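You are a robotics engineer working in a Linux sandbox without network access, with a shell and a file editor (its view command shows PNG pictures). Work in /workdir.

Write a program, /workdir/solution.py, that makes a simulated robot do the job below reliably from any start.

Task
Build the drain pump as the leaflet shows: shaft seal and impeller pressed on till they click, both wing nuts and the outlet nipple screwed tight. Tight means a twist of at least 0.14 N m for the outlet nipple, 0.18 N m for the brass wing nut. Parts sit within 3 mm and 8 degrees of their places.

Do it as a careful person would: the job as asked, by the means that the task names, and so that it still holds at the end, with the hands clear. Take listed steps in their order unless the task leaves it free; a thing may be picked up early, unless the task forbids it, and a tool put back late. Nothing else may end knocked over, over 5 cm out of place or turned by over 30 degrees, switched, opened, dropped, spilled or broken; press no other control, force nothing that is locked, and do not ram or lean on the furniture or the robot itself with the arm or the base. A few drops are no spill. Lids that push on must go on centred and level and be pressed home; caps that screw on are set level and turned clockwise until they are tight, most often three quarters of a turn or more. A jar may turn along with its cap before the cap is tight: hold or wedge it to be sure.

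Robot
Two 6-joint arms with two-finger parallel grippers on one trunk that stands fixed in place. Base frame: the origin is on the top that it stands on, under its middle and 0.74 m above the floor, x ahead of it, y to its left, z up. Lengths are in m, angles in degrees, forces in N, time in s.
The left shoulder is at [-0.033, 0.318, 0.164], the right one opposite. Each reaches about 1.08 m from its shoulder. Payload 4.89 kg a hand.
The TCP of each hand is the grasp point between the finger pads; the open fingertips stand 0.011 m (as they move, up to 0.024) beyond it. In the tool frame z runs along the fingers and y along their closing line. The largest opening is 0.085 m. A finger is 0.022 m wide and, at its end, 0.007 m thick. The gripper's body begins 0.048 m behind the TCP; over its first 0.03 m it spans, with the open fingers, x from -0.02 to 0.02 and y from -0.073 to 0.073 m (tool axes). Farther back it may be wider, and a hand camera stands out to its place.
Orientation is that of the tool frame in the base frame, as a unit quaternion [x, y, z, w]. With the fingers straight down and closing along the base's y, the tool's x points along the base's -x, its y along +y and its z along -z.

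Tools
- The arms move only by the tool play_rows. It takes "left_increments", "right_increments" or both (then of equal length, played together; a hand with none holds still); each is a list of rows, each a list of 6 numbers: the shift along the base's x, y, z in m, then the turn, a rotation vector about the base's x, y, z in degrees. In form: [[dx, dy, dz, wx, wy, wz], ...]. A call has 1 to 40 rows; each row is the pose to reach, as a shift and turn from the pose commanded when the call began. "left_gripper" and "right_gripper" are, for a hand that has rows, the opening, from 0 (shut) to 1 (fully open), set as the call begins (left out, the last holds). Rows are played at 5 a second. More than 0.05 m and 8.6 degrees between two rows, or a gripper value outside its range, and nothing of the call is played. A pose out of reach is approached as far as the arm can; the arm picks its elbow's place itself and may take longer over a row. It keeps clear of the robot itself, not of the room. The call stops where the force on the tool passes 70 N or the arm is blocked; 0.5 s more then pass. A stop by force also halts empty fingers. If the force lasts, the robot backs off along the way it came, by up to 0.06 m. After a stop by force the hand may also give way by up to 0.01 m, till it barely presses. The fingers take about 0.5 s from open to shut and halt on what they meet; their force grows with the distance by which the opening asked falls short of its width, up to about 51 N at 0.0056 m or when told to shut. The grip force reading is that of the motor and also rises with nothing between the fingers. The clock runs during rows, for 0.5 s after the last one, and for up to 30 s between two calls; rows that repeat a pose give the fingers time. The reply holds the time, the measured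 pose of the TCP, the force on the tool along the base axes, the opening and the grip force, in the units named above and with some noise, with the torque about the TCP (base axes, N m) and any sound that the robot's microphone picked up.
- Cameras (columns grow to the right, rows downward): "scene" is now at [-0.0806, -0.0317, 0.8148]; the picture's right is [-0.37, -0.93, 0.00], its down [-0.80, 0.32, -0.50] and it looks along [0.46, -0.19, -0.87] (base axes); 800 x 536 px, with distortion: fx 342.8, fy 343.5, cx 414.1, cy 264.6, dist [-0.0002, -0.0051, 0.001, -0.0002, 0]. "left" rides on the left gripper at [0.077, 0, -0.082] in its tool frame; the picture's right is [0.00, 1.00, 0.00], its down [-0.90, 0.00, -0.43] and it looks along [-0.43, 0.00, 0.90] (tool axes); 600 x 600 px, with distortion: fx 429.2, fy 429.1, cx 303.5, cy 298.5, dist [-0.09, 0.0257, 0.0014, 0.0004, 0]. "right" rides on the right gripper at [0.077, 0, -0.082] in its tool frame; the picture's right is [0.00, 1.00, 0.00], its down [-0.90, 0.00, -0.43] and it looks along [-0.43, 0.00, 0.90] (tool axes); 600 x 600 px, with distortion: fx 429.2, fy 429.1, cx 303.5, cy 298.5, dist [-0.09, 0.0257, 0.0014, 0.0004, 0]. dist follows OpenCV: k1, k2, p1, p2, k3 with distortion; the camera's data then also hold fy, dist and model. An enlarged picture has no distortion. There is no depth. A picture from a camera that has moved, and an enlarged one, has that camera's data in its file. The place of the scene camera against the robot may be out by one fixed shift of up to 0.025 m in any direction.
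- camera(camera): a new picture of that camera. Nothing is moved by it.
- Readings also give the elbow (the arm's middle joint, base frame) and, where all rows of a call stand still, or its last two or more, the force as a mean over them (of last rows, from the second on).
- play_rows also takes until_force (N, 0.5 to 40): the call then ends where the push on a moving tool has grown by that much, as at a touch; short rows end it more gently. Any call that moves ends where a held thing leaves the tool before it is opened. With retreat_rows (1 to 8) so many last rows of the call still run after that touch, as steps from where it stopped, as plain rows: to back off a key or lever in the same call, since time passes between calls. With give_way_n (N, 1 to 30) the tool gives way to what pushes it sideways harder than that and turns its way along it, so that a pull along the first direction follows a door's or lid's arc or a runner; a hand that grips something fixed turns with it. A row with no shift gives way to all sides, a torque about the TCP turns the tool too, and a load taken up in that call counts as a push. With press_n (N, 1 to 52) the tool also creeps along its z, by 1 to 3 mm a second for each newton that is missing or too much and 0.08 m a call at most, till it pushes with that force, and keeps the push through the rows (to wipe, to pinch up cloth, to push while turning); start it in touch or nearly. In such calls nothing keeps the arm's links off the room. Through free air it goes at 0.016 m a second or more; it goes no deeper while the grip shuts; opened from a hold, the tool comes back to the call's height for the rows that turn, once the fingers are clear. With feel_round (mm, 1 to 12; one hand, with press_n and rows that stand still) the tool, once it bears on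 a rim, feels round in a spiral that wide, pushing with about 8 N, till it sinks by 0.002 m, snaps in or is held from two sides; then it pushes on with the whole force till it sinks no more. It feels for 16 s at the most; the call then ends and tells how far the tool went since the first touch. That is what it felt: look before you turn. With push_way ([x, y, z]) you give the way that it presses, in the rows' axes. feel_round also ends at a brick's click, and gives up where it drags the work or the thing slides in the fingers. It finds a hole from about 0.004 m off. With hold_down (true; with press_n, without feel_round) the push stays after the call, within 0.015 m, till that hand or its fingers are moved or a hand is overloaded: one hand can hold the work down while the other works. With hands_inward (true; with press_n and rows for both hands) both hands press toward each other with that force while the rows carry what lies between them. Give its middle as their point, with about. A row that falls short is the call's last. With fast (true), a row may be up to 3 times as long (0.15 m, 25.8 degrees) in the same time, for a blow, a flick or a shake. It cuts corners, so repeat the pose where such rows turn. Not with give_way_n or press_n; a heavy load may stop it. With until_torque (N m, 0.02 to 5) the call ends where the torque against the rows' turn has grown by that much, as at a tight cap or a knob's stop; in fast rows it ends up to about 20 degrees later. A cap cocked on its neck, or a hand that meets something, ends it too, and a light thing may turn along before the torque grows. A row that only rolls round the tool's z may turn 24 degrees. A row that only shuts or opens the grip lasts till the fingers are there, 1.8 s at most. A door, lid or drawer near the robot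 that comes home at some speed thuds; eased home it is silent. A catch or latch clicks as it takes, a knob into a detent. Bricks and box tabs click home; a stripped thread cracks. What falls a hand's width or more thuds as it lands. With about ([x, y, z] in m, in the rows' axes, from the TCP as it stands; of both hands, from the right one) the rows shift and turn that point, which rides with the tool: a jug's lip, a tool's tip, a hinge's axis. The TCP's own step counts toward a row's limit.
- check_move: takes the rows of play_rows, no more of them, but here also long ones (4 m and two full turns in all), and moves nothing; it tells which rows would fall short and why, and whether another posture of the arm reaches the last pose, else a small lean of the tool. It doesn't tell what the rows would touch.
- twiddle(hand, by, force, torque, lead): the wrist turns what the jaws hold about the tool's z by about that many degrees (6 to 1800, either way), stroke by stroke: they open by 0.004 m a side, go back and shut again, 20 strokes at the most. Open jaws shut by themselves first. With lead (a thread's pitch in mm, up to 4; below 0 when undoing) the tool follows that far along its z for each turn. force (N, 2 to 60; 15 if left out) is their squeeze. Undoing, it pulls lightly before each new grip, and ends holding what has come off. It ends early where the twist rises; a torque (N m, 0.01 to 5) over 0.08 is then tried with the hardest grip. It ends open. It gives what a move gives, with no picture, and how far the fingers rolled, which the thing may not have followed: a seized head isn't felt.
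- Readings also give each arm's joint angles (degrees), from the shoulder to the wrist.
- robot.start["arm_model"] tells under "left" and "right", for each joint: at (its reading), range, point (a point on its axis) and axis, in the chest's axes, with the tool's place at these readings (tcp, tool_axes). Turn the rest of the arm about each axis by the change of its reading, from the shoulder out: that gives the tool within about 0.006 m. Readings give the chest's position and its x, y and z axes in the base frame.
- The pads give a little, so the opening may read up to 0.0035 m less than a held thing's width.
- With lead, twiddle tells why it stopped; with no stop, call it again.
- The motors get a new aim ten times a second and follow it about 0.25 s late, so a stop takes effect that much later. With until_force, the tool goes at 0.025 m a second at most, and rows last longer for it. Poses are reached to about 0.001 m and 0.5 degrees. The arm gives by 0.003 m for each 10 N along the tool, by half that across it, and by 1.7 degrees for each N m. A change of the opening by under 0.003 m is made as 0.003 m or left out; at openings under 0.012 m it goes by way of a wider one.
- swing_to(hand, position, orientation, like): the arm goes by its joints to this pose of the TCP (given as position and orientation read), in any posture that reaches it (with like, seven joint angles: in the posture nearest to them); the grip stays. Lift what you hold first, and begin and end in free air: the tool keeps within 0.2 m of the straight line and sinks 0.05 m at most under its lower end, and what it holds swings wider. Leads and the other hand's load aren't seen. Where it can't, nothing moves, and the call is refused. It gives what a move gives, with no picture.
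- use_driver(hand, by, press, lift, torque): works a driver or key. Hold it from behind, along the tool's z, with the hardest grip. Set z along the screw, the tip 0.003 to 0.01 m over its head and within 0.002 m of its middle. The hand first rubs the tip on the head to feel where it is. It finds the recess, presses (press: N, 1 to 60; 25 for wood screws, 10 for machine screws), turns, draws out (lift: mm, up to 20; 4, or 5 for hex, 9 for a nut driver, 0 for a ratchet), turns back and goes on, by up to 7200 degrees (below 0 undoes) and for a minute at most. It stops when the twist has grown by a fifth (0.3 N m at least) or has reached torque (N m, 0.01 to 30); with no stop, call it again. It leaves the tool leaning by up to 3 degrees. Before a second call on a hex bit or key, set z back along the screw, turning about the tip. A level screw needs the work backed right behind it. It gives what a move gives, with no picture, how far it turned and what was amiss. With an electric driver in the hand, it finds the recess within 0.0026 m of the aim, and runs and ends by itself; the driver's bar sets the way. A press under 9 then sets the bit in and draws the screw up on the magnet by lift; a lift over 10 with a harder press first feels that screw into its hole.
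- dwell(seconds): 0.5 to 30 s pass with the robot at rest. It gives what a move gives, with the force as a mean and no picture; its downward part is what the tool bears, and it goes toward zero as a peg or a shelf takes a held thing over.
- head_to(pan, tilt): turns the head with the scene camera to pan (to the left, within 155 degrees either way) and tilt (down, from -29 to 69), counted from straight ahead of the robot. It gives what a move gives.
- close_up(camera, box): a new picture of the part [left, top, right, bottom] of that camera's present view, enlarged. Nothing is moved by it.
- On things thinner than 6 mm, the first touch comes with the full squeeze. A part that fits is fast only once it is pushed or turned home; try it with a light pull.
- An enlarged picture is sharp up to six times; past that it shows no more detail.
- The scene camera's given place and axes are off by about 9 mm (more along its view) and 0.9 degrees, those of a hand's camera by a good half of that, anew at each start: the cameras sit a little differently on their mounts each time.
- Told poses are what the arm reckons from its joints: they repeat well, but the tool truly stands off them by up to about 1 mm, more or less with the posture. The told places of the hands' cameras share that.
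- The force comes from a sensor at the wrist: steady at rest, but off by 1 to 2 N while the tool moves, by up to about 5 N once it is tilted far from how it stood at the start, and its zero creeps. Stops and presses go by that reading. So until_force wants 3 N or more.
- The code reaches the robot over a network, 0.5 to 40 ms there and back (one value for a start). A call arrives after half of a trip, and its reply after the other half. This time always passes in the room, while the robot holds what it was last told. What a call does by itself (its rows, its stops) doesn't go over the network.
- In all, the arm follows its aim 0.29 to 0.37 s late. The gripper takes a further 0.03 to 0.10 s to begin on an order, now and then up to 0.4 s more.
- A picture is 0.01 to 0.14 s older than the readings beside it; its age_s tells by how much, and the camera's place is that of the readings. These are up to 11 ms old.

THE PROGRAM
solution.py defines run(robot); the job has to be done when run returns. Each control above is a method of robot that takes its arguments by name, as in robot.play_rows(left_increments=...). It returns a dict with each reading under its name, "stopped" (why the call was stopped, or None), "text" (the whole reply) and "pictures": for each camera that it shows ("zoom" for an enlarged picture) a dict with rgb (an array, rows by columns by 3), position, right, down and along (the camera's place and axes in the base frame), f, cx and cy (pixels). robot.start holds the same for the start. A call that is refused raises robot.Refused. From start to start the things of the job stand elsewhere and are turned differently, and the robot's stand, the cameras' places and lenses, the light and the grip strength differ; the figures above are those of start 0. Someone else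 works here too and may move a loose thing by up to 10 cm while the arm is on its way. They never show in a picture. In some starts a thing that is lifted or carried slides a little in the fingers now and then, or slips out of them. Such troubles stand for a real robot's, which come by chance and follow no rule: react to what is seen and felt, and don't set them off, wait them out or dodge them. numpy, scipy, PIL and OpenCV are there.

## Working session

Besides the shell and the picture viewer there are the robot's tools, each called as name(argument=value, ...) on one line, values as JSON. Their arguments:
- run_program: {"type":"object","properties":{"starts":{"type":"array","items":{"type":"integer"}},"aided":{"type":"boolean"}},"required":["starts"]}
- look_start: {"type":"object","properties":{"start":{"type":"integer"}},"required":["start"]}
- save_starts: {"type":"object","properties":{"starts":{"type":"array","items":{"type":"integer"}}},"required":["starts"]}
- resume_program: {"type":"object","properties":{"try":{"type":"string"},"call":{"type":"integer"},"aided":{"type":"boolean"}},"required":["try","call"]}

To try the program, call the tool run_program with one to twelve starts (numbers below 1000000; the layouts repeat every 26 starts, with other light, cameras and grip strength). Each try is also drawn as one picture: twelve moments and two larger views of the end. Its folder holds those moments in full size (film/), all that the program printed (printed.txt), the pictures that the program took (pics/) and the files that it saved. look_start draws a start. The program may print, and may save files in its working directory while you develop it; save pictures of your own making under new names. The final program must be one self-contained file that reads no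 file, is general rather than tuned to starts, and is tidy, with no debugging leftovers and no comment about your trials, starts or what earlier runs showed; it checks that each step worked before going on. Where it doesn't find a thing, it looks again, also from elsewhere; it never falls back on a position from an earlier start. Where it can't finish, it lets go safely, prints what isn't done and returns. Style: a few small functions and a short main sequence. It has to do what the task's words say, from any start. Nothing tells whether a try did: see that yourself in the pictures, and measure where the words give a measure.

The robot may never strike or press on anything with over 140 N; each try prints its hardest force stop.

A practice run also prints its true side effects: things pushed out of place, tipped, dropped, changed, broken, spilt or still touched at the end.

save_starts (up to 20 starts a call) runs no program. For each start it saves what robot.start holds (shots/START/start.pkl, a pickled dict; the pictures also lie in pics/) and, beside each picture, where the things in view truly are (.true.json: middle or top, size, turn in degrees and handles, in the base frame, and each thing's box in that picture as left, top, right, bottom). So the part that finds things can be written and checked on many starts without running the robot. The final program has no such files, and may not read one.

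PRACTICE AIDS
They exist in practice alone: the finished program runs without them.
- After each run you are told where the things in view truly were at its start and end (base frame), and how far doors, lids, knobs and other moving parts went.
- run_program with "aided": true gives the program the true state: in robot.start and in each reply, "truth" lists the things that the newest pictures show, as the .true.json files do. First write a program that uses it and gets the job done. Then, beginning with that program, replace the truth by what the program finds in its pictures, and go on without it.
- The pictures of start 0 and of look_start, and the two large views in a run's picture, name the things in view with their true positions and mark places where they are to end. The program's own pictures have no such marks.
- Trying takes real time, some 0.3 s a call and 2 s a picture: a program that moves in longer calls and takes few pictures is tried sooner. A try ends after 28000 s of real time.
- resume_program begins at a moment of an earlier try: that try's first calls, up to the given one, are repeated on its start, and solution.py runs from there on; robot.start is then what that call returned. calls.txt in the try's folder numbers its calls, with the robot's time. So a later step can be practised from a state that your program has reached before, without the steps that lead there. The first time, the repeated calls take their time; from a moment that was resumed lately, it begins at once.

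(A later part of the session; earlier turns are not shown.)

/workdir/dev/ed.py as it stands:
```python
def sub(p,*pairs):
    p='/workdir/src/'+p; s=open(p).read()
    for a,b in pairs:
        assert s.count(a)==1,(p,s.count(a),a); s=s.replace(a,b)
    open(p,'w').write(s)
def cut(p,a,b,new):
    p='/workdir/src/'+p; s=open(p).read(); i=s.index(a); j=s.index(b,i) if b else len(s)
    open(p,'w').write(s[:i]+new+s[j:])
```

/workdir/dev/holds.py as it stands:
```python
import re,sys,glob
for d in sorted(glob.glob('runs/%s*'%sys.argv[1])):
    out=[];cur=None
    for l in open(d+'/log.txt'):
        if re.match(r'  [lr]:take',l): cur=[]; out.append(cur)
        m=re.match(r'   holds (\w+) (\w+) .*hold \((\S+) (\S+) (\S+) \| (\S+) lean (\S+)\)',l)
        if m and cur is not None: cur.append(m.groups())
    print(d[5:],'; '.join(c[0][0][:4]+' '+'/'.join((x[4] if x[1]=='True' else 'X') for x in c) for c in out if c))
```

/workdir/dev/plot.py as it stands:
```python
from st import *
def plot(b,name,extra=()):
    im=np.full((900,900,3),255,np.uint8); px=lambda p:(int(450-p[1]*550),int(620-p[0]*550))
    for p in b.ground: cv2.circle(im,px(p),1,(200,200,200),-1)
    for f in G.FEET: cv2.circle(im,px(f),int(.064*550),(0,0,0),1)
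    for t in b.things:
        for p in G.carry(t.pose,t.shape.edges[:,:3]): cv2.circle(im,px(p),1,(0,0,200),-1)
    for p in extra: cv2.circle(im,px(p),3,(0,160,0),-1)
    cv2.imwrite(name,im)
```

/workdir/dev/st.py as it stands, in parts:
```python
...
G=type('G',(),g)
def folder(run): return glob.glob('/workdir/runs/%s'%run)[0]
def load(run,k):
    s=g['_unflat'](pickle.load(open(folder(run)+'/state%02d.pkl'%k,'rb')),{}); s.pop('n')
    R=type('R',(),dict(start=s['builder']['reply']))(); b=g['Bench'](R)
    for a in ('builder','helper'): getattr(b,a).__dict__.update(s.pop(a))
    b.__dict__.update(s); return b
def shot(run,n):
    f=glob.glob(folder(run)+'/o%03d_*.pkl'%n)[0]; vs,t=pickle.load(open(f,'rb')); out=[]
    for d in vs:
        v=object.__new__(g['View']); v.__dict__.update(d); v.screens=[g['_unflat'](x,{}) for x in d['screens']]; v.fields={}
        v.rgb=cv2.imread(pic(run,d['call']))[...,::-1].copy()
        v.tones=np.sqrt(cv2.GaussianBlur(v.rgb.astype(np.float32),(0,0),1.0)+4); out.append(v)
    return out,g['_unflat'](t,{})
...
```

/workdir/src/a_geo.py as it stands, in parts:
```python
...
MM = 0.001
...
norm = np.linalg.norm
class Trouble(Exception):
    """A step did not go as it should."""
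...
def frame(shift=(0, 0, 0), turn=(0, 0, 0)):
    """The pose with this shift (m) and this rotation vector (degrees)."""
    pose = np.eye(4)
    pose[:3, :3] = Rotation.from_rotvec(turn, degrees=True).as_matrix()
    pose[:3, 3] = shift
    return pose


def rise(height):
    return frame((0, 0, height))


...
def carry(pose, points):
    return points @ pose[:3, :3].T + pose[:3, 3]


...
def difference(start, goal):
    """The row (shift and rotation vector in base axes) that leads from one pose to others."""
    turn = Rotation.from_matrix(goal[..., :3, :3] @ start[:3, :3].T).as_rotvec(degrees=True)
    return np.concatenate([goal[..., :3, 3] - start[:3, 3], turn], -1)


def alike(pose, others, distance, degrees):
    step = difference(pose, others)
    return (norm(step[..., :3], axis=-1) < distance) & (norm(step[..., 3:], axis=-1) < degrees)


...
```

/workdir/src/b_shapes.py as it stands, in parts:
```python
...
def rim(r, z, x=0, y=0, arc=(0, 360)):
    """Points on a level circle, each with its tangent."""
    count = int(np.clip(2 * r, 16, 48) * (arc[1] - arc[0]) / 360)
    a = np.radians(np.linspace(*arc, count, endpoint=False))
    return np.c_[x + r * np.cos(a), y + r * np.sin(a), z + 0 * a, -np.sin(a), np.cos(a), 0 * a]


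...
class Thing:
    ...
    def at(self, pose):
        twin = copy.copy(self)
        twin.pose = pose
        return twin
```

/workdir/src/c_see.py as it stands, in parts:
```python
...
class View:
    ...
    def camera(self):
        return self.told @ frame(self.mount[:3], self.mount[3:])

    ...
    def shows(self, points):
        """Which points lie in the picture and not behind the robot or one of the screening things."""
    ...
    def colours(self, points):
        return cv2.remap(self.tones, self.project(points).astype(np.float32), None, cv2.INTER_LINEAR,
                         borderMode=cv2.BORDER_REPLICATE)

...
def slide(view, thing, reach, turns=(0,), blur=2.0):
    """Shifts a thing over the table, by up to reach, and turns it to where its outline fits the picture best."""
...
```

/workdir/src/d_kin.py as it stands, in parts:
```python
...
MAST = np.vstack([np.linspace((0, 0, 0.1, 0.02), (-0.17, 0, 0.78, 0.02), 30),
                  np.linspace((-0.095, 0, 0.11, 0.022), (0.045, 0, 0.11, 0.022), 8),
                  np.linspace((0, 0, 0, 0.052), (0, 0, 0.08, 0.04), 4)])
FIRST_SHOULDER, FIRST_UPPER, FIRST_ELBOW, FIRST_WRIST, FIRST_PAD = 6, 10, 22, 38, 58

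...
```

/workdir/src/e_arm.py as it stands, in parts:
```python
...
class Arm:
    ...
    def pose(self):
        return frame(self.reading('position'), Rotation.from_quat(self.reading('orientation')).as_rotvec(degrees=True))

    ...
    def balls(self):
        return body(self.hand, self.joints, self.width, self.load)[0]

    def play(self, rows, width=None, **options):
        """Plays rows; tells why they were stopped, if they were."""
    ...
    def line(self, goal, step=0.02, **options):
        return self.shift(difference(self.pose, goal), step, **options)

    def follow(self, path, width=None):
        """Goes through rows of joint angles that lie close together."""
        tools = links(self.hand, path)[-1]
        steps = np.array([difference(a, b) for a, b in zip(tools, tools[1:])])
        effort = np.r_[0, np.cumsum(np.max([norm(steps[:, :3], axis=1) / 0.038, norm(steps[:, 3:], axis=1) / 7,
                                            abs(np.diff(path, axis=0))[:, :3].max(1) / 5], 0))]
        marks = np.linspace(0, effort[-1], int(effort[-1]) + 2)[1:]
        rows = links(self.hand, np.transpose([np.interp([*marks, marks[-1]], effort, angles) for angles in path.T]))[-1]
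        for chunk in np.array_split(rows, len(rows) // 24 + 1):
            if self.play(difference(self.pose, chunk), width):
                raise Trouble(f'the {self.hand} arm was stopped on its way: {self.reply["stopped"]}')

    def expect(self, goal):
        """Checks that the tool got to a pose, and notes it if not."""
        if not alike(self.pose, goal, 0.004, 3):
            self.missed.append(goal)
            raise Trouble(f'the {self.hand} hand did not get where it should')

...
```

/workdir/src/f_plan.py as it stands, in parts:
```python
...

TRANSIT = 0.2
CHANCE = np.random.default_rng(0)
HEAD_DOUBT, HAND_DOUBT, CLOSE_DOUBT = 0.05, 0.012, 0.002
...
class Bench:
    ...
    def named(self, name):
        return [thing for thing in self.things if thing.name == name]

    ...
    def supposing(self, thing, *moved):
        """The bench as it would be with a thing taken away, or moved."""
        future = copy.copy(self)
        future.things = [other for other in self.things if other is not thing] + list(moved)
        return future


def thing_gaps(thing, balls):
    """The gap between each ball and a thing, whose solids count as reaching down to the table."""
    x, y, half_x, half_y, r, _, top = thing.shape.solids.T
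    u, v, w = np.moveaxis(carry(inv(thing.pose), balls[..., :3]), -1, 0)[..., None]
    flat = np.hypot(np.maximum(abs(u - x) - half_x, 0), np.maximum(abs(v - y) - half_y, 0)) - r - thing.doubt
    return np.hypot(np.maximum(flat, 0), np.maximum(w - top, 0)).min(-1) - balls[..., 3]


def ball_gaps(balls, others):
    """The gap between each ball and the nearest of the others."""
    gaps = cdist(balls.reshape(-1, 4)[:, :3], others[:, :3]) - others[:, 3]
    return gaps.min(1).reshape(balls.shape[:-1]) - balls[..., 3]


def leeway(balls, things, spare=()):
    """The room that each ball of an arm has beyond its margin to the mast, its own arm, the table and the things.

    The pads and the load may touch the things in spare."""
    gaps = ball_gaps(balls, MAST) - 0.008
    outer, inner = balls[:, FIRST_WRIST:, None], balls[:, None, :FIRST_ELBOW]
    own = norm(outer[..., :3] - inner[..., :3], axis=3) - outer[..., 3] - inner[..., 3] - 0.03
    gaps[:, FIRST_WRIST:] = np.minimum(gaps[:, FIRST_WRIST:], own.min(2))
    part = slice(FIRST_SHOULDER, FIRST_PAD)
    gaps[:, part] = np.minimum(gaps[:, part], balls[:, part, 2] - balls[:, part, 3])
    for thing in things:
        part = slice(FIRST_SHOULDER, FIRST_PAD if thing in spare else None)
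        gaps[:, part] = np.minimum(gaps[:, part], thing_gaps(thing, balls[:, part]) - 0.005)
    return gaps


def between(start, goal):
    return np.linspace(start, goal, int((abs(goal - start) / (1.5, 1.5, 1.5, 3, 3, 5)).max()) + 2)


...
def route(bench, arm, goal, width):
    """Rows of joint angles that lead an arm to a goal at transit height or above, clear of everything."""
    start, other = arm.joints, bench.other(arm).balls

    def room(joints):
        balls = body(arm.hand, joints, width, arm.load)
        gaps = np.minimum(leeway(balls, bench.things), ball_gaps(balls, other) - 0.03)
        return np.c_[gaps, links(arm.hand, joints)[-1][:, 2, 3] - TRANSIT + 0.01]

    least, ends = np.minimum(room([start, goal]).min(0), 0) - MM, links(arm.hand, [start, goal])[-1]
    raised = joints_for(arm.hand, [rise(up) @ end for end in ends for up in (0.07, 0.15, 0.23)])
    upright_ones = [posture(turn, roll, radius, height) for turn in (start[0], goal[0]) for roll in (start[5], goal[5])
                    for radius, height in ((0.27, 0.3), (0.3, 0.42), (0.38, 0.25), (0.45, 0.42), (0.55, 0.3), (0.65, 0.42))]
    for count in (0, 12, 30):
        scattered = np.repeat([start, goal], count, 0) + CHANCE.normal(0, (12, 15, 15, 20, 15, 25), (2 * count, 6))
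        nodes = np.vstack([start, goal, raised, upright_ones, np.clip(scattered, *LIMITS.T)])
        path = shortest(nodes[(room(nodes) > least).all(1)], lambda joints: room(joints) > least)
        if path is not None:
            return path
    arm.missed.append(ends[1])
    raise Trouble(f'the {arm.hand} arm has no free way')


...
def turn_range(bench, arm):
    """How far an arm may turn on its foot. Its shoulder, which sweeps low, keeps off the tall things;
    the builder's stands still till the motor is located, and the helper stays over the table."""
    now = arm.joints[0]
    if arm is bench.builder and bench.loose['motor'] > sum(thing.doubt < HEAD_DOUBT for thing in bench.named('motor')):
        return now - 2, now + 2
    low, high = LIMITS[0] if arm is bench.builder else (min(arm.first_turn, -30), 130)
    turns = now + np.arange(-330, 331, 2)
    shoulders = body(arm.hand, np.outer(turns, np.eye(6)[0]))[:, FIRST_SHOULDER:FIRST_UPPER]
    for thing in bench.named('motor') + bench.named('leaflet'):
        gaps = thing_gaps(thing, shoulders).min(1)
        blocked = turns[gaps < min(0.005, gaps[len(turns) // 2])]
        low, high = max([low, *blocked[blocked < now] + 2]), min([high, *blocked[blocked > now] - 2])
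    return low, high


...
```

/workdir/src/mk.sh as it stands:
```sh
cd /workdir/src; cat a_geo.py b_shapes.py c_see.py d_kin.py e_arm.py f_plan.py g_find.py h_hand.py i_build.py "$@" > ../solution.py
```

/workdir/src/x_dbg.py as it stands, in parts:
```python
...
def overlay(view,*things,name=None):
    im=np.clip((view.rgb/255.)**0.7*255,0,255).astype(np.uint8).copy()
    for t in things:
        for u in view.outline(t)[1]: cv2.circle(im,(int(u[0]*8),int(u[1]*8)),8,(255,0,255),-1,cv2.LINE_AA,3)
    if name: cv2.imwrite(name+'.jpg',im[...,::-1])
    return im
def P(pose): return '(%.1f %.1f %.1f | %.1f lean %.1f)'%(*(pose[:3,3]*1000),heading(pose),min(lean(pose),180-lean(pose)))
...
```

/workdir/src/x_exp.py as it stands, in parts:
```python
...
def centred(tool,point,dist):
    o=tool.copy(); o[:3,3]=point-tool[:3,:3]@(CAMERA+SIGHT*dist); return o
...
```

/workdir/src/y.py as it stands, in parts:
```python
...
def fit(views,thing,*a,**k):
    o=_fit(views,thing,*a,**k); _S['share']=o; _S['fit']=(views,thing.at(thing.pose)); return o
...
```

View /workdir/v/m1.png

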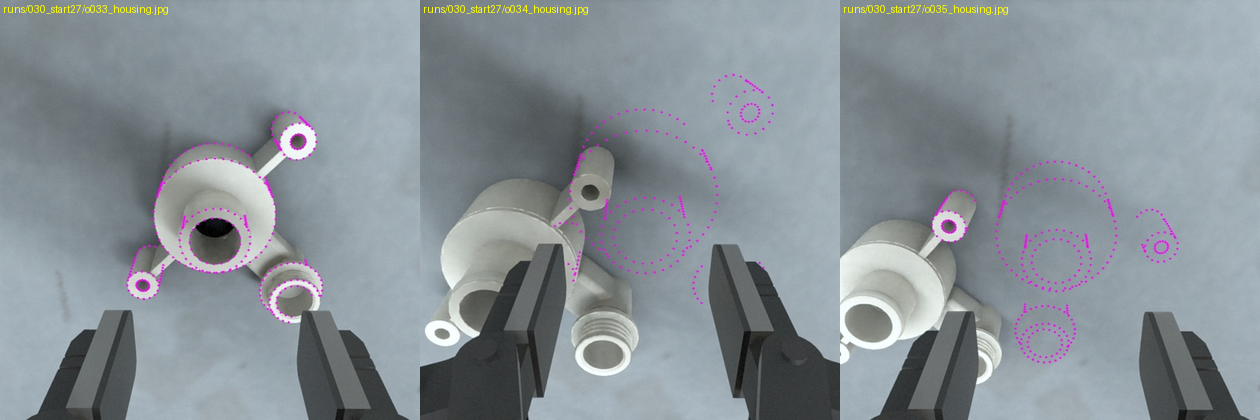

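```bash
cd /workdir
python3 - <<'E'
import sys; sys.path.insert(0,'dev')
from ed import *
sub('d_kin.py',("FIRST_SHOULDER, FIRST_UPPER, FIRST_ELBOW, FIRST_WRIST, FIRST_PAD = 6, 10, 22, 38, 58",
"FIRST_SHOULDER, FIRST_UPPER, FIRST_ELBOW, FIRST_WRIST, FIRST_CAMERA, FIRST_PAD, FIRST_LOAD = 6, 10, 22, 38, 52, 58, 64"))
sub('f_plan.py',("""        future.things = [other for other in self.things if other is not thing] + list(moved)
""","""        future.things = [other for other in self.things if other is not thing] + list(moved)
        future.loose = {**self.loose, thing.name: len(future.named(thing.name))}
"""),
("TRANSIT = 0.2\n","TRANSIT, SHOULDER_MARGIN = 0.2, 0.028\n"),
("blocked = turns[gaps < min(0.005, gaps[len(turns) // 2])]","blocked = turns[gaps < min(SHOULDER_MARGIN, gaps[len(turns) // 2])]"),
("""    least, ends = np.minimum(room([start, goal]).min(0), 0) - MM, links""","""    at_ends, ends = room([start, goal]).min(0), links"""),
("""    for count in (0, 12, 30):
""","""    for count, spare in ((0, 0.02), (12, 0.015), (12, 0.005), (30, 0)):
        least = np.minimum(at_ends - 4 * MM, spare).clip(np.minimum(at_ends, 0)) - MM
"""),
("- TRANSIT + 0.01]","- TRANSIT + 0.01]"),
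)
cut('f_plan.py',"    gaps = ball_gaps(balls, MAST) - 0.008","def between",'''    index, heights = np.arange(balls.shape[1]), balls[..., 2] - balls[..., 3]
    gaps = ball_gaps(balls, MAST) - np.where(index < FIRST_CAMERA, 0.018, 0.008)
    outer, inner = balls[:, FIRST_WRIST:, None], balls[:, None, :FIRST_ELBOW]
    own = norm(outer[..., :3] - inner[..., :3], axis=3) - outer[..., 3] - inner[..., 3] - 0.03
    gaps[:, FIRST_WRIST:] = np.minimum(gaps[:, FIRST_WRIST:], own.min(2))
    low = (index >= FIRST_SHOULDER) & ((index < FIRST_PAD) | (index < FIRST_LOAD) & (heights < -MM))
    gaps[low] = np.minimum(gaps, heights)[low]
    margins = np.select([index < FIRST_UPPER, index < FIRST_PAD, index < FIRST_LOAD], [SHOULDER_MARGIN, 0.005, MM], 0.005)
    for thing in things:
        part = slice(FIRST_SHOULDER, FIRST_PAD if thing in spare else None)
        gaps[:, part] = np.minimum(gaps[:, part], thing_gaps(thing, balls[:, part]) - margins[part])
    return gaps


''')
cut('e_arm.py',"        for chunk in np.array_split","    def expect",'''        for chunk in np.array_split(rows, len(rows) // 24 + 1):
            if self.play(difference(self.pose, chunk), width) or not alike(self.pose, chunk[-1], 0.01, 5):
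                reached = norm(difference(self.pose, rows) / (0.038, 0.038, 0.038, 7, 7, 7), axis=1).argmin()
                self.missed.append(rows[-1])
                self.line(rows[reached])
                self.play(difference(self.pose, rows[reached::-1][:4]))
                raise Trouble(f'the {self.hand} arm was held up on its way')

''')
E
cat > dev/t1.py <<'E'
from st import *
import time
def track(views,thing,reach):
    view=views[-1]; eye=view.camera[:3,3]; out=[]
    for h in (0,.007,.013,.019):
        p=thing.pose[:3,3]; trial=thing.at(G.frame(eye+(p-eye)*(eye[2]-h)/(eye[2]-p[2])))
        G.slide(view,trial,reach,blur=max(round(.002*view.f/np.linalg.norm(p-eye)),1.5))
        s=G.fit(views,trial,(4,3,2)+G.FINE,(.02,.02,.01,8,8,0)); out.append((s,trial))
    return out
ims=[]
for run in ('030_start28','030_start31','030_start36','030_start38'):
    for f in sorted(glob.glob(folder(run)+'/o*_ring.pkl'))[:4:2]:
        n=int(f.split('/')[-1][1:4]); vs,t=shot(run,n); t0=time.time(); o=track(vs[-1:],t,.022)
        print(run,n,['%.2f %s'%(s,G.P(x.pose)) for s,x in o],'%.1f'%(time.time()-t0))
        ims.append(cv2.resize(G.overlay(vs[-1],max(o,key=lambda x:x[0])[1]),(400,400)))
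while len(ims)%4: ims.append(0*ims[0])
cv2.imwrite('v/m1.png',np.vstack([np.hstack(ims[k:k+4]) for k in range(0,len(ims),4)])[...,::-1])
E
python3 dev/t1.py
```

```text
030_start28 11 ['0.59 (199.6 -26.5 -0.8 | -0.0 lean 2.9)', '0.63 (194.1 -21.3 6.7 | -0.0 lean 1.5)', '0.88 (188.1 -16.0 14.4 | -0.0 lean 1.9)', '0.92 (185.3 -13.7 19.2 | -0.0 lean 0.2)'] 0.1
030_start28 35 ['0.00 (191.4 -1.8 0.0 | 0.0 lean 0.0)', '0.45 (186.0 -9.4 5.3 | 0.0 lean 0.3)', '0.37 (190.5 -8.5 9.1 | 0.0 lean 1.6)', '0.80 (184.6 -13.0 19.8 | -0.0 lean 0.6)'] 0.2
030_start31 31 ['0.00 (96.0 -211.5 0.0 | 0.0 lean 0.0)', '0.34 (97.4 -203.1 7.5 | 0.0 lean 0.4)', '0.94 (95.7 -199.4 18.5 | 0.0 lean 0.4)', '0.94 (95.7 -199.4 18.5 | -0.0 lean 0.3)'] 0.2
030_start31 35 ['0.53 (100.2 -145.4 6.9 | 0.0 lean 5.1)', '0.71 (100.1 -145.3 9.0 | 0.2 lean 10.4)', '0.64 (100.1 -145.1 9.3 | 0.2 lean 9.7)', '0.52 (100.1 -144.7 10.6 | 0.1 lean 6.9)'] 0.2
030_start36 22 ['0.00 (-26.5 -274.3 0.0 | 0.0 lean 0.0)', '0.30 (-30.0 -277.2 6.6 | 0.0 lean 0.3)', '0.90 (-33.3 -262.3 18.7 | -0.0 lean 0.6)', '0.90 (-33.3 -262.2 18.7 | 0.0 lean 0.5)'] 0.2
030_start36 26 ['0.61 (-44.4 -224.6 2.1 | 0.0 lean 1.6)', '0.43 (-45.1 -222.9 8.8 | 0.0 lean 1.5)', '0.50 (-45.5 -222.4 11.1 | 0.1 lean 2.9)', '0.39 (-45.7 -221.8 16.2 | -0.0 lean 0.4)'] 0.2
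030_start38 7 ['0.87 (140.7 -191.7 1.7 | 0.0 lean 3.5)', '0.95 (147.6 -191.5 8.3 | 0.0 lean 2.5)', '0.94 (153.5 -191.1 13.9 | -0.0 lean 1.4)', '0.94 (158.6 -190.9 18.7 | 0.0 lean 0.5)'] 0.1
030_start38 27 ['0.00 (146.6 -188.7 0.0 | 0.0 lean 0.0)', '0.53 (151.5 -186.2 8.6 | 0.0 lean 1.6)', '0.28 (160.0 -194.0 13.1 | 0.0 lean 0.9)', '0.84 (159.4 -189.9 19.4 | 0.0 lean 0.7)'] 0.2
```

```bash
cd /workdir; sed -i "s/for run in ('030_start28','030_start31','030_start36','030_start38'):/for run in ('030_start28','030_start31','030_start36'):/; s/\[:4:2\]/[-3:-1]/; s/(4,3,2)+G.FINE,(.02,.02,.01,8,8,0)/(5,4,3,2,2)+G.FINE,(.02,.02,.02,20,20,0)/; s/ims)%4/ims)%3/; s/k:k+4/k:k+3/; s/len(ims),4/len(ims),3/" dev/t1.py; python3 dev/t1.py
```

```text
030_start28 40 ['0.85 (230.3 -336.5 4.8 | -0.2 lean 9.0)', '0.83 (230.3 -336.5 4.8 | -0.0 lean 9.0)', '0.85 (230.3 -336.5 4.9 | 0.1 lean 9.0)', '0.49 (239.2 -331.5 20.9 | 0.1 lean 12.0)'] 0.2
030_start28 41 ['0.85 (230.2 -336.8 4.9 | -0.1 lean 9.4)', '0.85 (230.2 -336.8 4.9 | -0.0 lean 9.4)', '0.86 (230.2 -336.8 4.9 | 0.3 lean 9.3)', '0.44 (230.0 -336.7 8.3 | -0.0 lean 3.5)'] 0.2
030_start31 37 ['0.94 (100.6 -145.3 9.4 | 0.6 lean 19.2)', '0.94 (100.6 -145.3 9.4 | 0.6 lean 19.2)', '0.94 (100.6 -145.3 9.4 | 0.6 lean 19.2)', '0.95 (100.6 -145.2 9.5 | 0.9 lean 19.2)'] 0.2
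030_start31 38 ['0.85 (100.3 -145.3 10.1 | 1.4 lean 20.3)', '0.87 (100.4 -145.4 10.1 | 1.3 lean 20.4)', '0.87 (100.4 -145.4 10.2 | 1.3 lean 20.4)', '0.88 (100.3 -145.3 10.2 | 1.3 lean 20.5)'] 0.2
030_start36 27 ['0.43 (-49.4 -225.7 5.0 | 0.3 lean 6.6)', '0.87 (-44.8 -223.9 11.5 | 1.8 lean 19.7)', '0.87 (-44.9 -223.8 11.5 | 1.6 lean 19.6)', '0.40 (-45.0 -222.8 14.5 | -0.1 lean 2.5)'] 0.2
030_start36 28 ['1.00 (-43.6 -227.5 3.7 | 0.9 lean 16.5)', '0.86 (-44.9 -223.9 11.4 | 1.6 lean 19.7)', '0.87 (-44.9 -223.8 11.4 | 1.5 lean 19.7)', '0.87 (-44.9 -223.8 11.5 | 1.5 lean 19.7)'] 0.2
```

View /workdir/v/m1.png

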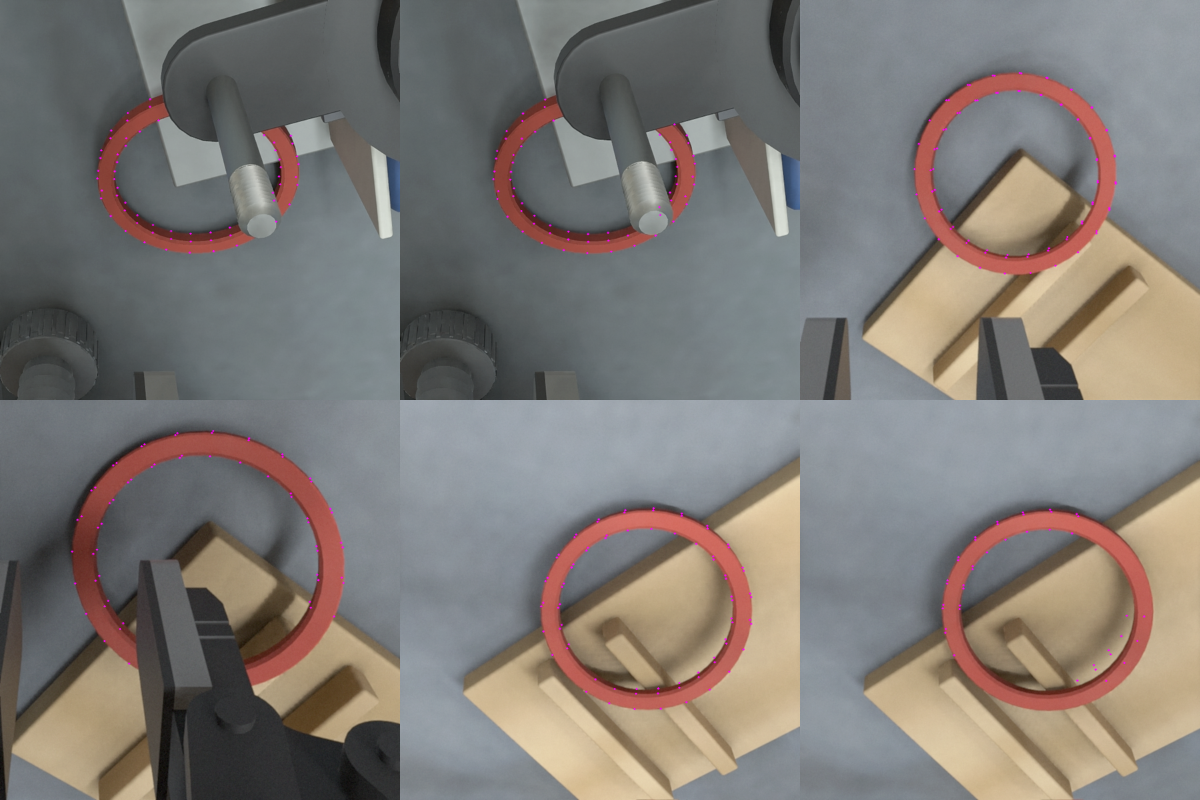

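```bash
cd /workdir; cat > dev/t1.py <<'E'
from st import *
for run in ('030_start27','030_start35','030_start32','030_start30','030_start38'):
    f=glob.glob(folder(run)+'/o*_sits.pkl')[0]; vs,t=shot(run,int(f.split('/')[-1][1:4])); v=vs[0]
    pump=[s for s in v.screens if s.name=='motor'][0]; seat=pump.pose@G.rise(.0655); out=[]
    for r,z in ((25.4,5),(26.7,5),(28,5),(31,0),(22.5,8.7)):
        p=G.carry(seat,G.rim(r,z)[:,:3]*.001); p=p[v.shows(p)]
        ti=-2*np.diff(np.log(v.colours(p[None]))); red=(ti[0,:,0]>.4); out.append('%d:%.2f'%(len(p),red.mean()))
    print(run,out)
E
python3 dev/t1.py
```

```text
030_start27 ['30:1.00', '30:1.00', '32:1.00', '34:0.12', '25:0.00']
030_start35 ['29:1.00', '31:1.00', '32:1.00', '34:0.09', '24:0.00']
030_start32 ['30:1.00', '31:1.00', '32:1.00', '34:0.12', '25:0.00']
030_start30 ['29:0.79', '30:0.87', '32:0.91', '34:0.32', '24:0.00']
030_start38 ['30:0.67', '31:1.00', '32:0.78', '34:0.35', '24:0.21']
```

```bash
cd /workdir && wc -l src/*.py && cat src/a_geo.py src/b_shapes.py
```

```text
   88 src/a_geo.py
  207 src/b_shapes.py
  221 src/c_see.py
   78 src/d_kin.py
   90 src/e_arm.py
  223 src/f_plan.py
  127 src/g_find.py
  286 src/h_hand.py
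  336 src/i_build.py
   22 src/x_dbg.py
   79 src/x_exp.py
   92 src/y.py
   13 src/z.py
 1862 total
"""Builds the drain pump from its leaflet: seal, impeller, ring, housing, wing nuts, ball, nipple."""
import copy
import itertools
import re
from typing import NamedTuple

import cv2
import numpy as np
from scipy.linalg import block_diag
from scipy.ndimage import gaussian_filter1d
from scipy.optimize import least_squares
from scipy.sparse.csgraph import dijkstra
from scipy.spatial import ConvexHull
from scipy.spatial.distance import cdist
from scipy.spatial.transform import Rotation

MM = 0.001
UP = np.array([0.0, 0.0, 1.0])
inv = np.linalg.inv
norm = np.linalg.norm


class Trouble(Exception):
    """A step did not go as it should."""


# ---------------------------------------------------------------- poses (4 x 4 matrices)

def frame(shift=(0, 0, 0), turn=(0, 0, 0)):
    """The pose with this shift (m) and this rotation vector (degrees)."""
    pose = np.eye(4)
    pose[:3, :3] = Rotation.from_rotvec(turn, degrees=True).as_matrix()
    pose[:3, 3] = shift
    return pose


def rise(height):
    return frame((0, 0, height))


def spin(degrees):
    return frame(turn=(0, 0, degrees))


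def carry(pose, points):
    return points @ pose[:3, :3].T + pose[:3, 3]


def heading(pose):
    return np.degrees(np.arctan2(pose[1, 0], pose[0, 0]))


def lean(pose):
    return np.degrees(np.arccos(np.clip(pose[2, 2], -1, 1)))


def upright(pose):
    return frame(pose[:3, 3], (0, 0, heading(pose)))


def apart(a, b):
    """The distance between two poses, seen from above."""
    return norm(a[:2, 3] - b[:2, 3])


def difference(start, goal):
    """The row (shift and rotation vector in base axes) that leads from one pose to others."""
    turn = Rotation.from_matrix(goal[..., :3, :3] @ start[:3, :3].T).as_rotvec(degrees=True)
    return np.concatenate([goal[..., :3, 3] - start[:3, 3], turn], -1)


def alike(pose, others, distance, degrees):
    step = difference(pose, others)
    return (norm(step[..., :3], axis=-1) < distance) & (norm(step[..., 3:], axis=-1) < degrees)


def displaced(pose, row):
    moved = frame(turn=row[3:]) @ pose
    moved[:3, 3] = pose[:3, 3] + row[:3]
    return moved


def dot(a, b):
    return (a * b).sum(-1)


DOWN = frame(turn=(180, 0, 0))

# ---------------------------------------------------------------- shapes of the things

def post(r, z0, z1, x=0, y=0):
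    return x, y, 0, 0, r, z0, z1


def block(x0, x1, y0, y1, z0, z1):
    return (x0 + x1) / 2, (y0 + y1) / 2, (x1 - x0) / 2, (y1 - y0) / 2, 0, z0, z1


def rim(r, z, x=0, y=0, arc=(0, 360)):
    """Points on a level circle, each with its tangent."""
    count = int(np.clip(2 * r, 16, 48) * (arc[1] - arc[0]) / 360)
    a = np.radians(np.linspace(*arc, count, endpoint=False))
    return np.c_[x + r * np.cos(a), y + r * np.sin(a), z + 0 * a, -np.sin(a), np.cos(a), 0 * a]


def line(*corners):
    """Points on a chain of straight edges, each with its tangent."""
    parts = []
    for a, b in zip(np.array(corners[:-1], float), np.array(corners[1:], float)):
        points = np.linspace(a, b, int(np.clip(norm(b - a) / 2, 3, 14)) + 2)[1:-1]
        parts.append(np.c_[points, 0 * points + (b - a) / norm(b - a)])
    return np.vstack(parts)


def rectangle(x0, x1, y0, y1, z):
    return line((x0, y0, z), (x1, y0, z), (x1, y1, z), (x0, y1, z), (x0, y0, z))


def on_panel(x, up):
    """A point of the leaflet's slanted sheet."""
    return x, 0.47 * up - 95, 0.89 * up


def hidden(solids, points, eye):
    """Which points have one of the upright solids between them and the eye."""
    x, y, half_x, half_y, r, z0, z1 = solids.T
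    way, skin = ((eye - points) / norm(eye - points, axis=1, keepdims=True) + 1e-9)[:, None], 0.4 * MM
    offset = points[:, None] - np.c_[x, y, (z0 + z1) / 2]
    half = np.c_[half_x + r, half_y + r, (z1 - z0) / 2] - skin
    ends = np.stack([(-half - offset) / way, (half - offset) / way])
    near, far = np.maximum(ends.min(0).max(2), 0), ends.max(0).min(2)
    way, offset = way[..., :2], offset[..., :2]
    middle = -dot(offset, way) / dot(way, way)
    chord = np.sqrt(np.maximum(middle ** 2 - (dot(offset, offset) - (r - skin) ** 2) / dot(way, way), 0))
    chord[:, r == 0] = np.inf
    return (np.minimum(far, middle + chord) > np.maximum(near, middle - chord)).any(1)


class Shape:
    """Edges, round walls and solids of a thing, or its radius as a ball, in mm from the middle of its foot."""

    def __init__(self, edges=(), walls=(), solids=(), ball=0):
        self.ball = ball * MM
        self.edges = np.vstack([np.zeros((0, 6)), *edges]) * [MM, MM, MM, 1, 1, 1]
        self.walls = np.reshape(walls, (-1, 7)) * MM
        self.solids = np.reshape(solids, (-1, 7)) * MM

    @property
    def radius(self):
        return norm(self.edges[:, :2], axis=1).max()

    def plus(self, other, place):
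        """This shape with another one that stands on it, unturned, at a place."""
        x, y, z = place
        both = Shape()
        both.edges = np.vstack([self.edges, other.edges + (x, y, z, 0, 0, 0)])
        both.walls = np.vstack([self.walls, other.walls + (x, y, 0, 0, 0, z, z)])
        both.solids = np.vstack([self.solids, other.solids + (x, y, 0, 0, 0, z, z)])
        return both

    def outline(self, eye):
        """The edge points and tangents that an eye at this place of the shape's frame sees."""
        if self.ball:
            axes = np.linalg.svd([eye - self.ball * UP])[2][[1, 2, 0]]
            return (self.edges[:, :3] - self.ball * UP) @ axes + self.ball * UP, self.edges[:, 3:] @ axes
        edges = [self.edges]
        for x, y, _, _, r, z0, z1 in self.walls:
            bearing = np.arctan2(eye[1] - y, eye[0] - x)
            spread = np.arccos(min(r / np.hypot(eye[0] - x, eye[1] - y), 1))
            for a in (bearing - spread, bearing + spread):
                edges.append([(x + r * np.cos(a), y + r * np.sin(a), z, 0, 0, 1) for z in np.linspace(z0, z1, 10)[1:-1]])
        edges = np.vstack(edges)
        edges = edges[~hidden(self.solids, edges[:, :3], eye)]
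        return edges[:, :3], edges[:, 3:]


SIDES = (-1, 1)
STUD, OUTLET = 52.4, -56.5
MOTOR = Shape(
    [rim(2.1, 93.7), rim(23.7, 74.2), rim(11.4, 74.2), rim(23.7, 65.4), rectangle(-70, 70, -55, 55, 6),
     line((32, -22, 49.4), (32, 45, 49.4), (-32, 45, 49.4), (-32, -22, 49.4))]
    + [rim(33.2, z, arc=arc) for z in (59.6, 65.4) for arc in ((20, 160), (200, 340))]
    + [rim(2, 111, s * STUD) for s in SIDES]
    + [rim(11, 65.4, s * STUD, arc=(90 - 90 * s - 90, 90 - 90 * s + 90)) for s in SIDES]
    + [line((s * 32, t * 11, 65.4), (s * STUD, t * 11, 65.4)) for s in SIDES for t in SIDES]
    + [line((s * 21.1, -24, 55.5), (s * 21.1, -52.4, 55.5), (s * 24.2, -52.4, 55.5), (s * 24.2, -24, 55.5))
       for s in SIDES],
    [post(2.95, 75, 93), post(2.9, 66, 99, -STUD), post(2.9, 66, 99, STUD)],
    [block(-70, 70, -55, 55, 0, 6), block(-32, 32, -22, 45, 6, 49.4), block(-24.2, 24.2, -52.4, -22, 6, 55.5),
     post(25, 49, 60), post(33.2, 59.6, 65.4), block(-62, 62, -11, 11, 59.6, 65.4), post(23.7, 65.4, 74.2),
     post(2.9, 74, 93.7), post(2.9, 65, 111, -STUD), post(2.9, 65, 111, STUD)])
SEAL = Shape([rim(10, 0)] + [rim(r, 12) for r in (10, 7.58, 4.97, 3.46)], [post(10, 0, 12)], [post(10, 0, 12)])
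IMPELLER = Shape(
    [rim(21.2, 0), rim(21.2, 2.7), rim(6.55, 13.15)]
    + [line(*carry(spin(a), np.array([(7, s * 1.2, 12.9), (20.9, s * 1.2, 12.9)])))
       for a in range(0, 360, 60) for s in SIDES],
    [], [post(21.2, 0, 2.7), post(6.55, 0, 13.15)])
RING = Shape([rim(r, z)[::2] for r in (24.2, 29.15) for z in (0.8, 4.4)], [],
             [post(2.5, 0, 4.4, x, y) for x, y in rim(26.7, 0)[::2, :2]])
HOUSING = Shape(
    [rim(29.4, 0), rim(29.4, 31.2), rim(15.1, 57.5), rim(10.85, 57.5),
     rim(12.5, 42, y=OUTLET), rim(9.05, 42, y=OUTLET), rim(16.2, 31.2, y=OUTLET)]
    + [rim(r, z, s * STUD) for r, z in ((8.15, 0), (8.15, 31.2), (3.3, 31.2)) for s in SIDES],
    [post(29.4, 2, 31), post(14.5, 32, 50), post(12.5, 4, 28, y=OUTLET)] + [post(8.15, 2, 31, s * STUD) for s in SIDES],
    [post(29.4, 0, 31.2), post(14.5, 31, 57.5), post(12.5, 0, 42, y=OUTLET), post(16.2, 29, 31.2, y=OUTLET),
     block(-46, 46, -1, 1, 0, 27.6), block(-10, 10, -47, -23, 2, 22)] + [post(8.15, 0, 31.2, s * STUD) for s in SIDES])
NUT = Shape(
    [rim(7.35, 0), rim(3.47, 10), rim(7.35, 10, arc=(20, 160)), rim(7.35, 10, arc=(200, 340))]
    + [line((s * 6, t * 1.4, 10), (s * 10.2, t * 1.4, 18.1), (s * 14.2, t * 1.4, 18.1)) for s in SIDES for t in SIDES],
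    [post(7.35, 0, 10)], [post(7.35, 0, 10), block(-15.5, -8.5, -1.4, 1.4, 6, 17), block(8.5, 15.5, -1.4, 1.4, 6, 17)])
BALL = Shape([rim(8, 8)], [], [post(8, 0, 16)], ball=8)
NIPPLE = Shape([rim(16.9, 0), rim(16.8, 13.8), rim(8.19, 39.9), rim(5.94, 39.9)],
               [post(17, 0, 13.8), post(9.3, 17, 35)], [post(16.8, 0, 13.8), post(8.5, 13, 39.5)])
FINISHED = Shape(solids=[post(15.1, 0, 129), post(9.3, 0, 143, y=OUTLET)]
                 + [post(15.5, 0, 121, s * STUD) for s in SIDES]).plus(MOTOR, (0, 0, 0))
BOARD = Shape([rectangle(-110, 30, -40, 40, 9), rim(7.5, 17), rim(4, 17)], [],
              [block(-110, 30, -40, 40, 0, 9), block(-86, -54, -34, 34, 9, 19), post(7.5, 9, 17)])
LEAFLET = Shape(
    [line(on_panel(-x, b), on_panel(x, b)) for x, b in ((210, 0), (203, 94), (203, 182), (203, 268), (210, 297))]
    + [line(on_panel(x, a), on_panel(x, b))
       for x, a, b in ((-210, 0, 297), (-101, 94, 268), (0, 7, 268), (101, 94, 268), (210, 0, 297))],
    [], [block(-210, 210, on_panel(0, b + 33)[1] - 1, 47 if b else 97, 0.89 * b, 0.89 * (b + 33)) for b in range(0, 297, 33)])
PRINT = np.array([[mark == '.' for mark in row] for row in reversed("""
............................
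###########.................
............#......#........
......#.....##.....#........
.......................#....
..###....##.....##.....##...
.####..####...........###...
..###...#####.####..........
........#####...#..#........
.....##............##.....#.
..##............#......#....
..##.....##.....##.....##...
..###....##.....##.....##...
..###....##......###...##...
.................###........
.....##...........#####.....
.....####.........#####.....
.....####.........#####.....
....#####.........#####.....
....######........#####.....""".split())], np.float32)


class Kind(NamedTuple):
    """period: the turn that leaves it as it was (0: round). circles: radius and height (mm) of edges round its axis.
    skin: such a circle on it, where the logarithms of red over green and green over blue lie within tint.
    grain: the pixel (mm) of the search for it. needs: the least score of a match. floor: its usual height."""
    name: str
    shape: Shape
    period: int
    circles: tuple
    skin: tuple
    tint: tuple
    grain: float
    needs: float
    floor: float = 0.0
    count: int = 1


GREY = (-0.25, 0.25, -0.25, 0.25)
KINDS = {kind.name: kind for kind in (
    Kind('leaflet', LEAFLET, 360, (), (), GREY, 6, 0),
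    Kind('board', BOARD, 360, ((7.5, 17), (4, 17)), (20, 9), (0.05, 0.5, 0.1, 0.8), 1.5, 0.52),
    Kind('motor', MOTOR, 360, ((11.4, 74), (23.7, 74), (33.2, 63)), (18, 74), GREY, 2, 0.44),
    Kind('housing', HOUSING, 360, ((10.9, 57), (15.1, 57), (29.4, 31)), (24, 31), GREY, 2, 0.5),
    Kind('impeller', IMPELLER, 60, ((21.2, 2),), (14, 5), (-1.5, -0.15, -1.5, -0.15), 2, 0.45),
    Kind('ring', RING, 0, ((24.3, 2.5), (29.3, 2.5)), (26.8, 4), (0.4, 2, -0.3, 0.5), 2, 0.45, floor=0.019),
    Kind('nipple', NIPPLE, 0, ((5.9, 40), (16.8, 10)), (13, 14), GREY, 1.5, 0.5),
    Kind('ball', BALL, 0, ((8, 8),), (3, 8), (0.3, 1.5, 0.4, 2.5), 2, 0.62),
    Kind('nut', NUT, 180, ((3.5, 10), (7.5, 8)), (7, 8), (-0.05, 0.45, 0.2, 1.8), 1.5, 0.45, count=2),
    Kind('seal', SEAL, 0, ((4.5, 12), (7.6, 12), (10.3, 9)), (7, 12), GREY, 1.2, 0.52))}


class Thing:
    """A thing at a pose that may be off by doubt (m); score tells how well it matched a picture."""

    def __init__(self, kind, pose, doubt=0.0, score=0.0):
        self.kind, self.name, self.shape = kind, kind.name, kind.shape
        self.pose, self.doubt, self.score = pose, doubt, score

    @property
    def middle(self):
        return carry(self.pose, UP * self.shape.edges[:, 2].mean())

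    @property
    def balls(self):
        """Points on its edges, as balls without size."""
        return np.pad(carry(self.pose, self.shape.edges[::4, :3]), ((0, 0), (0, 1)))

    def at(self, pose):
        twin = copy.copy(self)
        twin.pose = pose
        return twin
```

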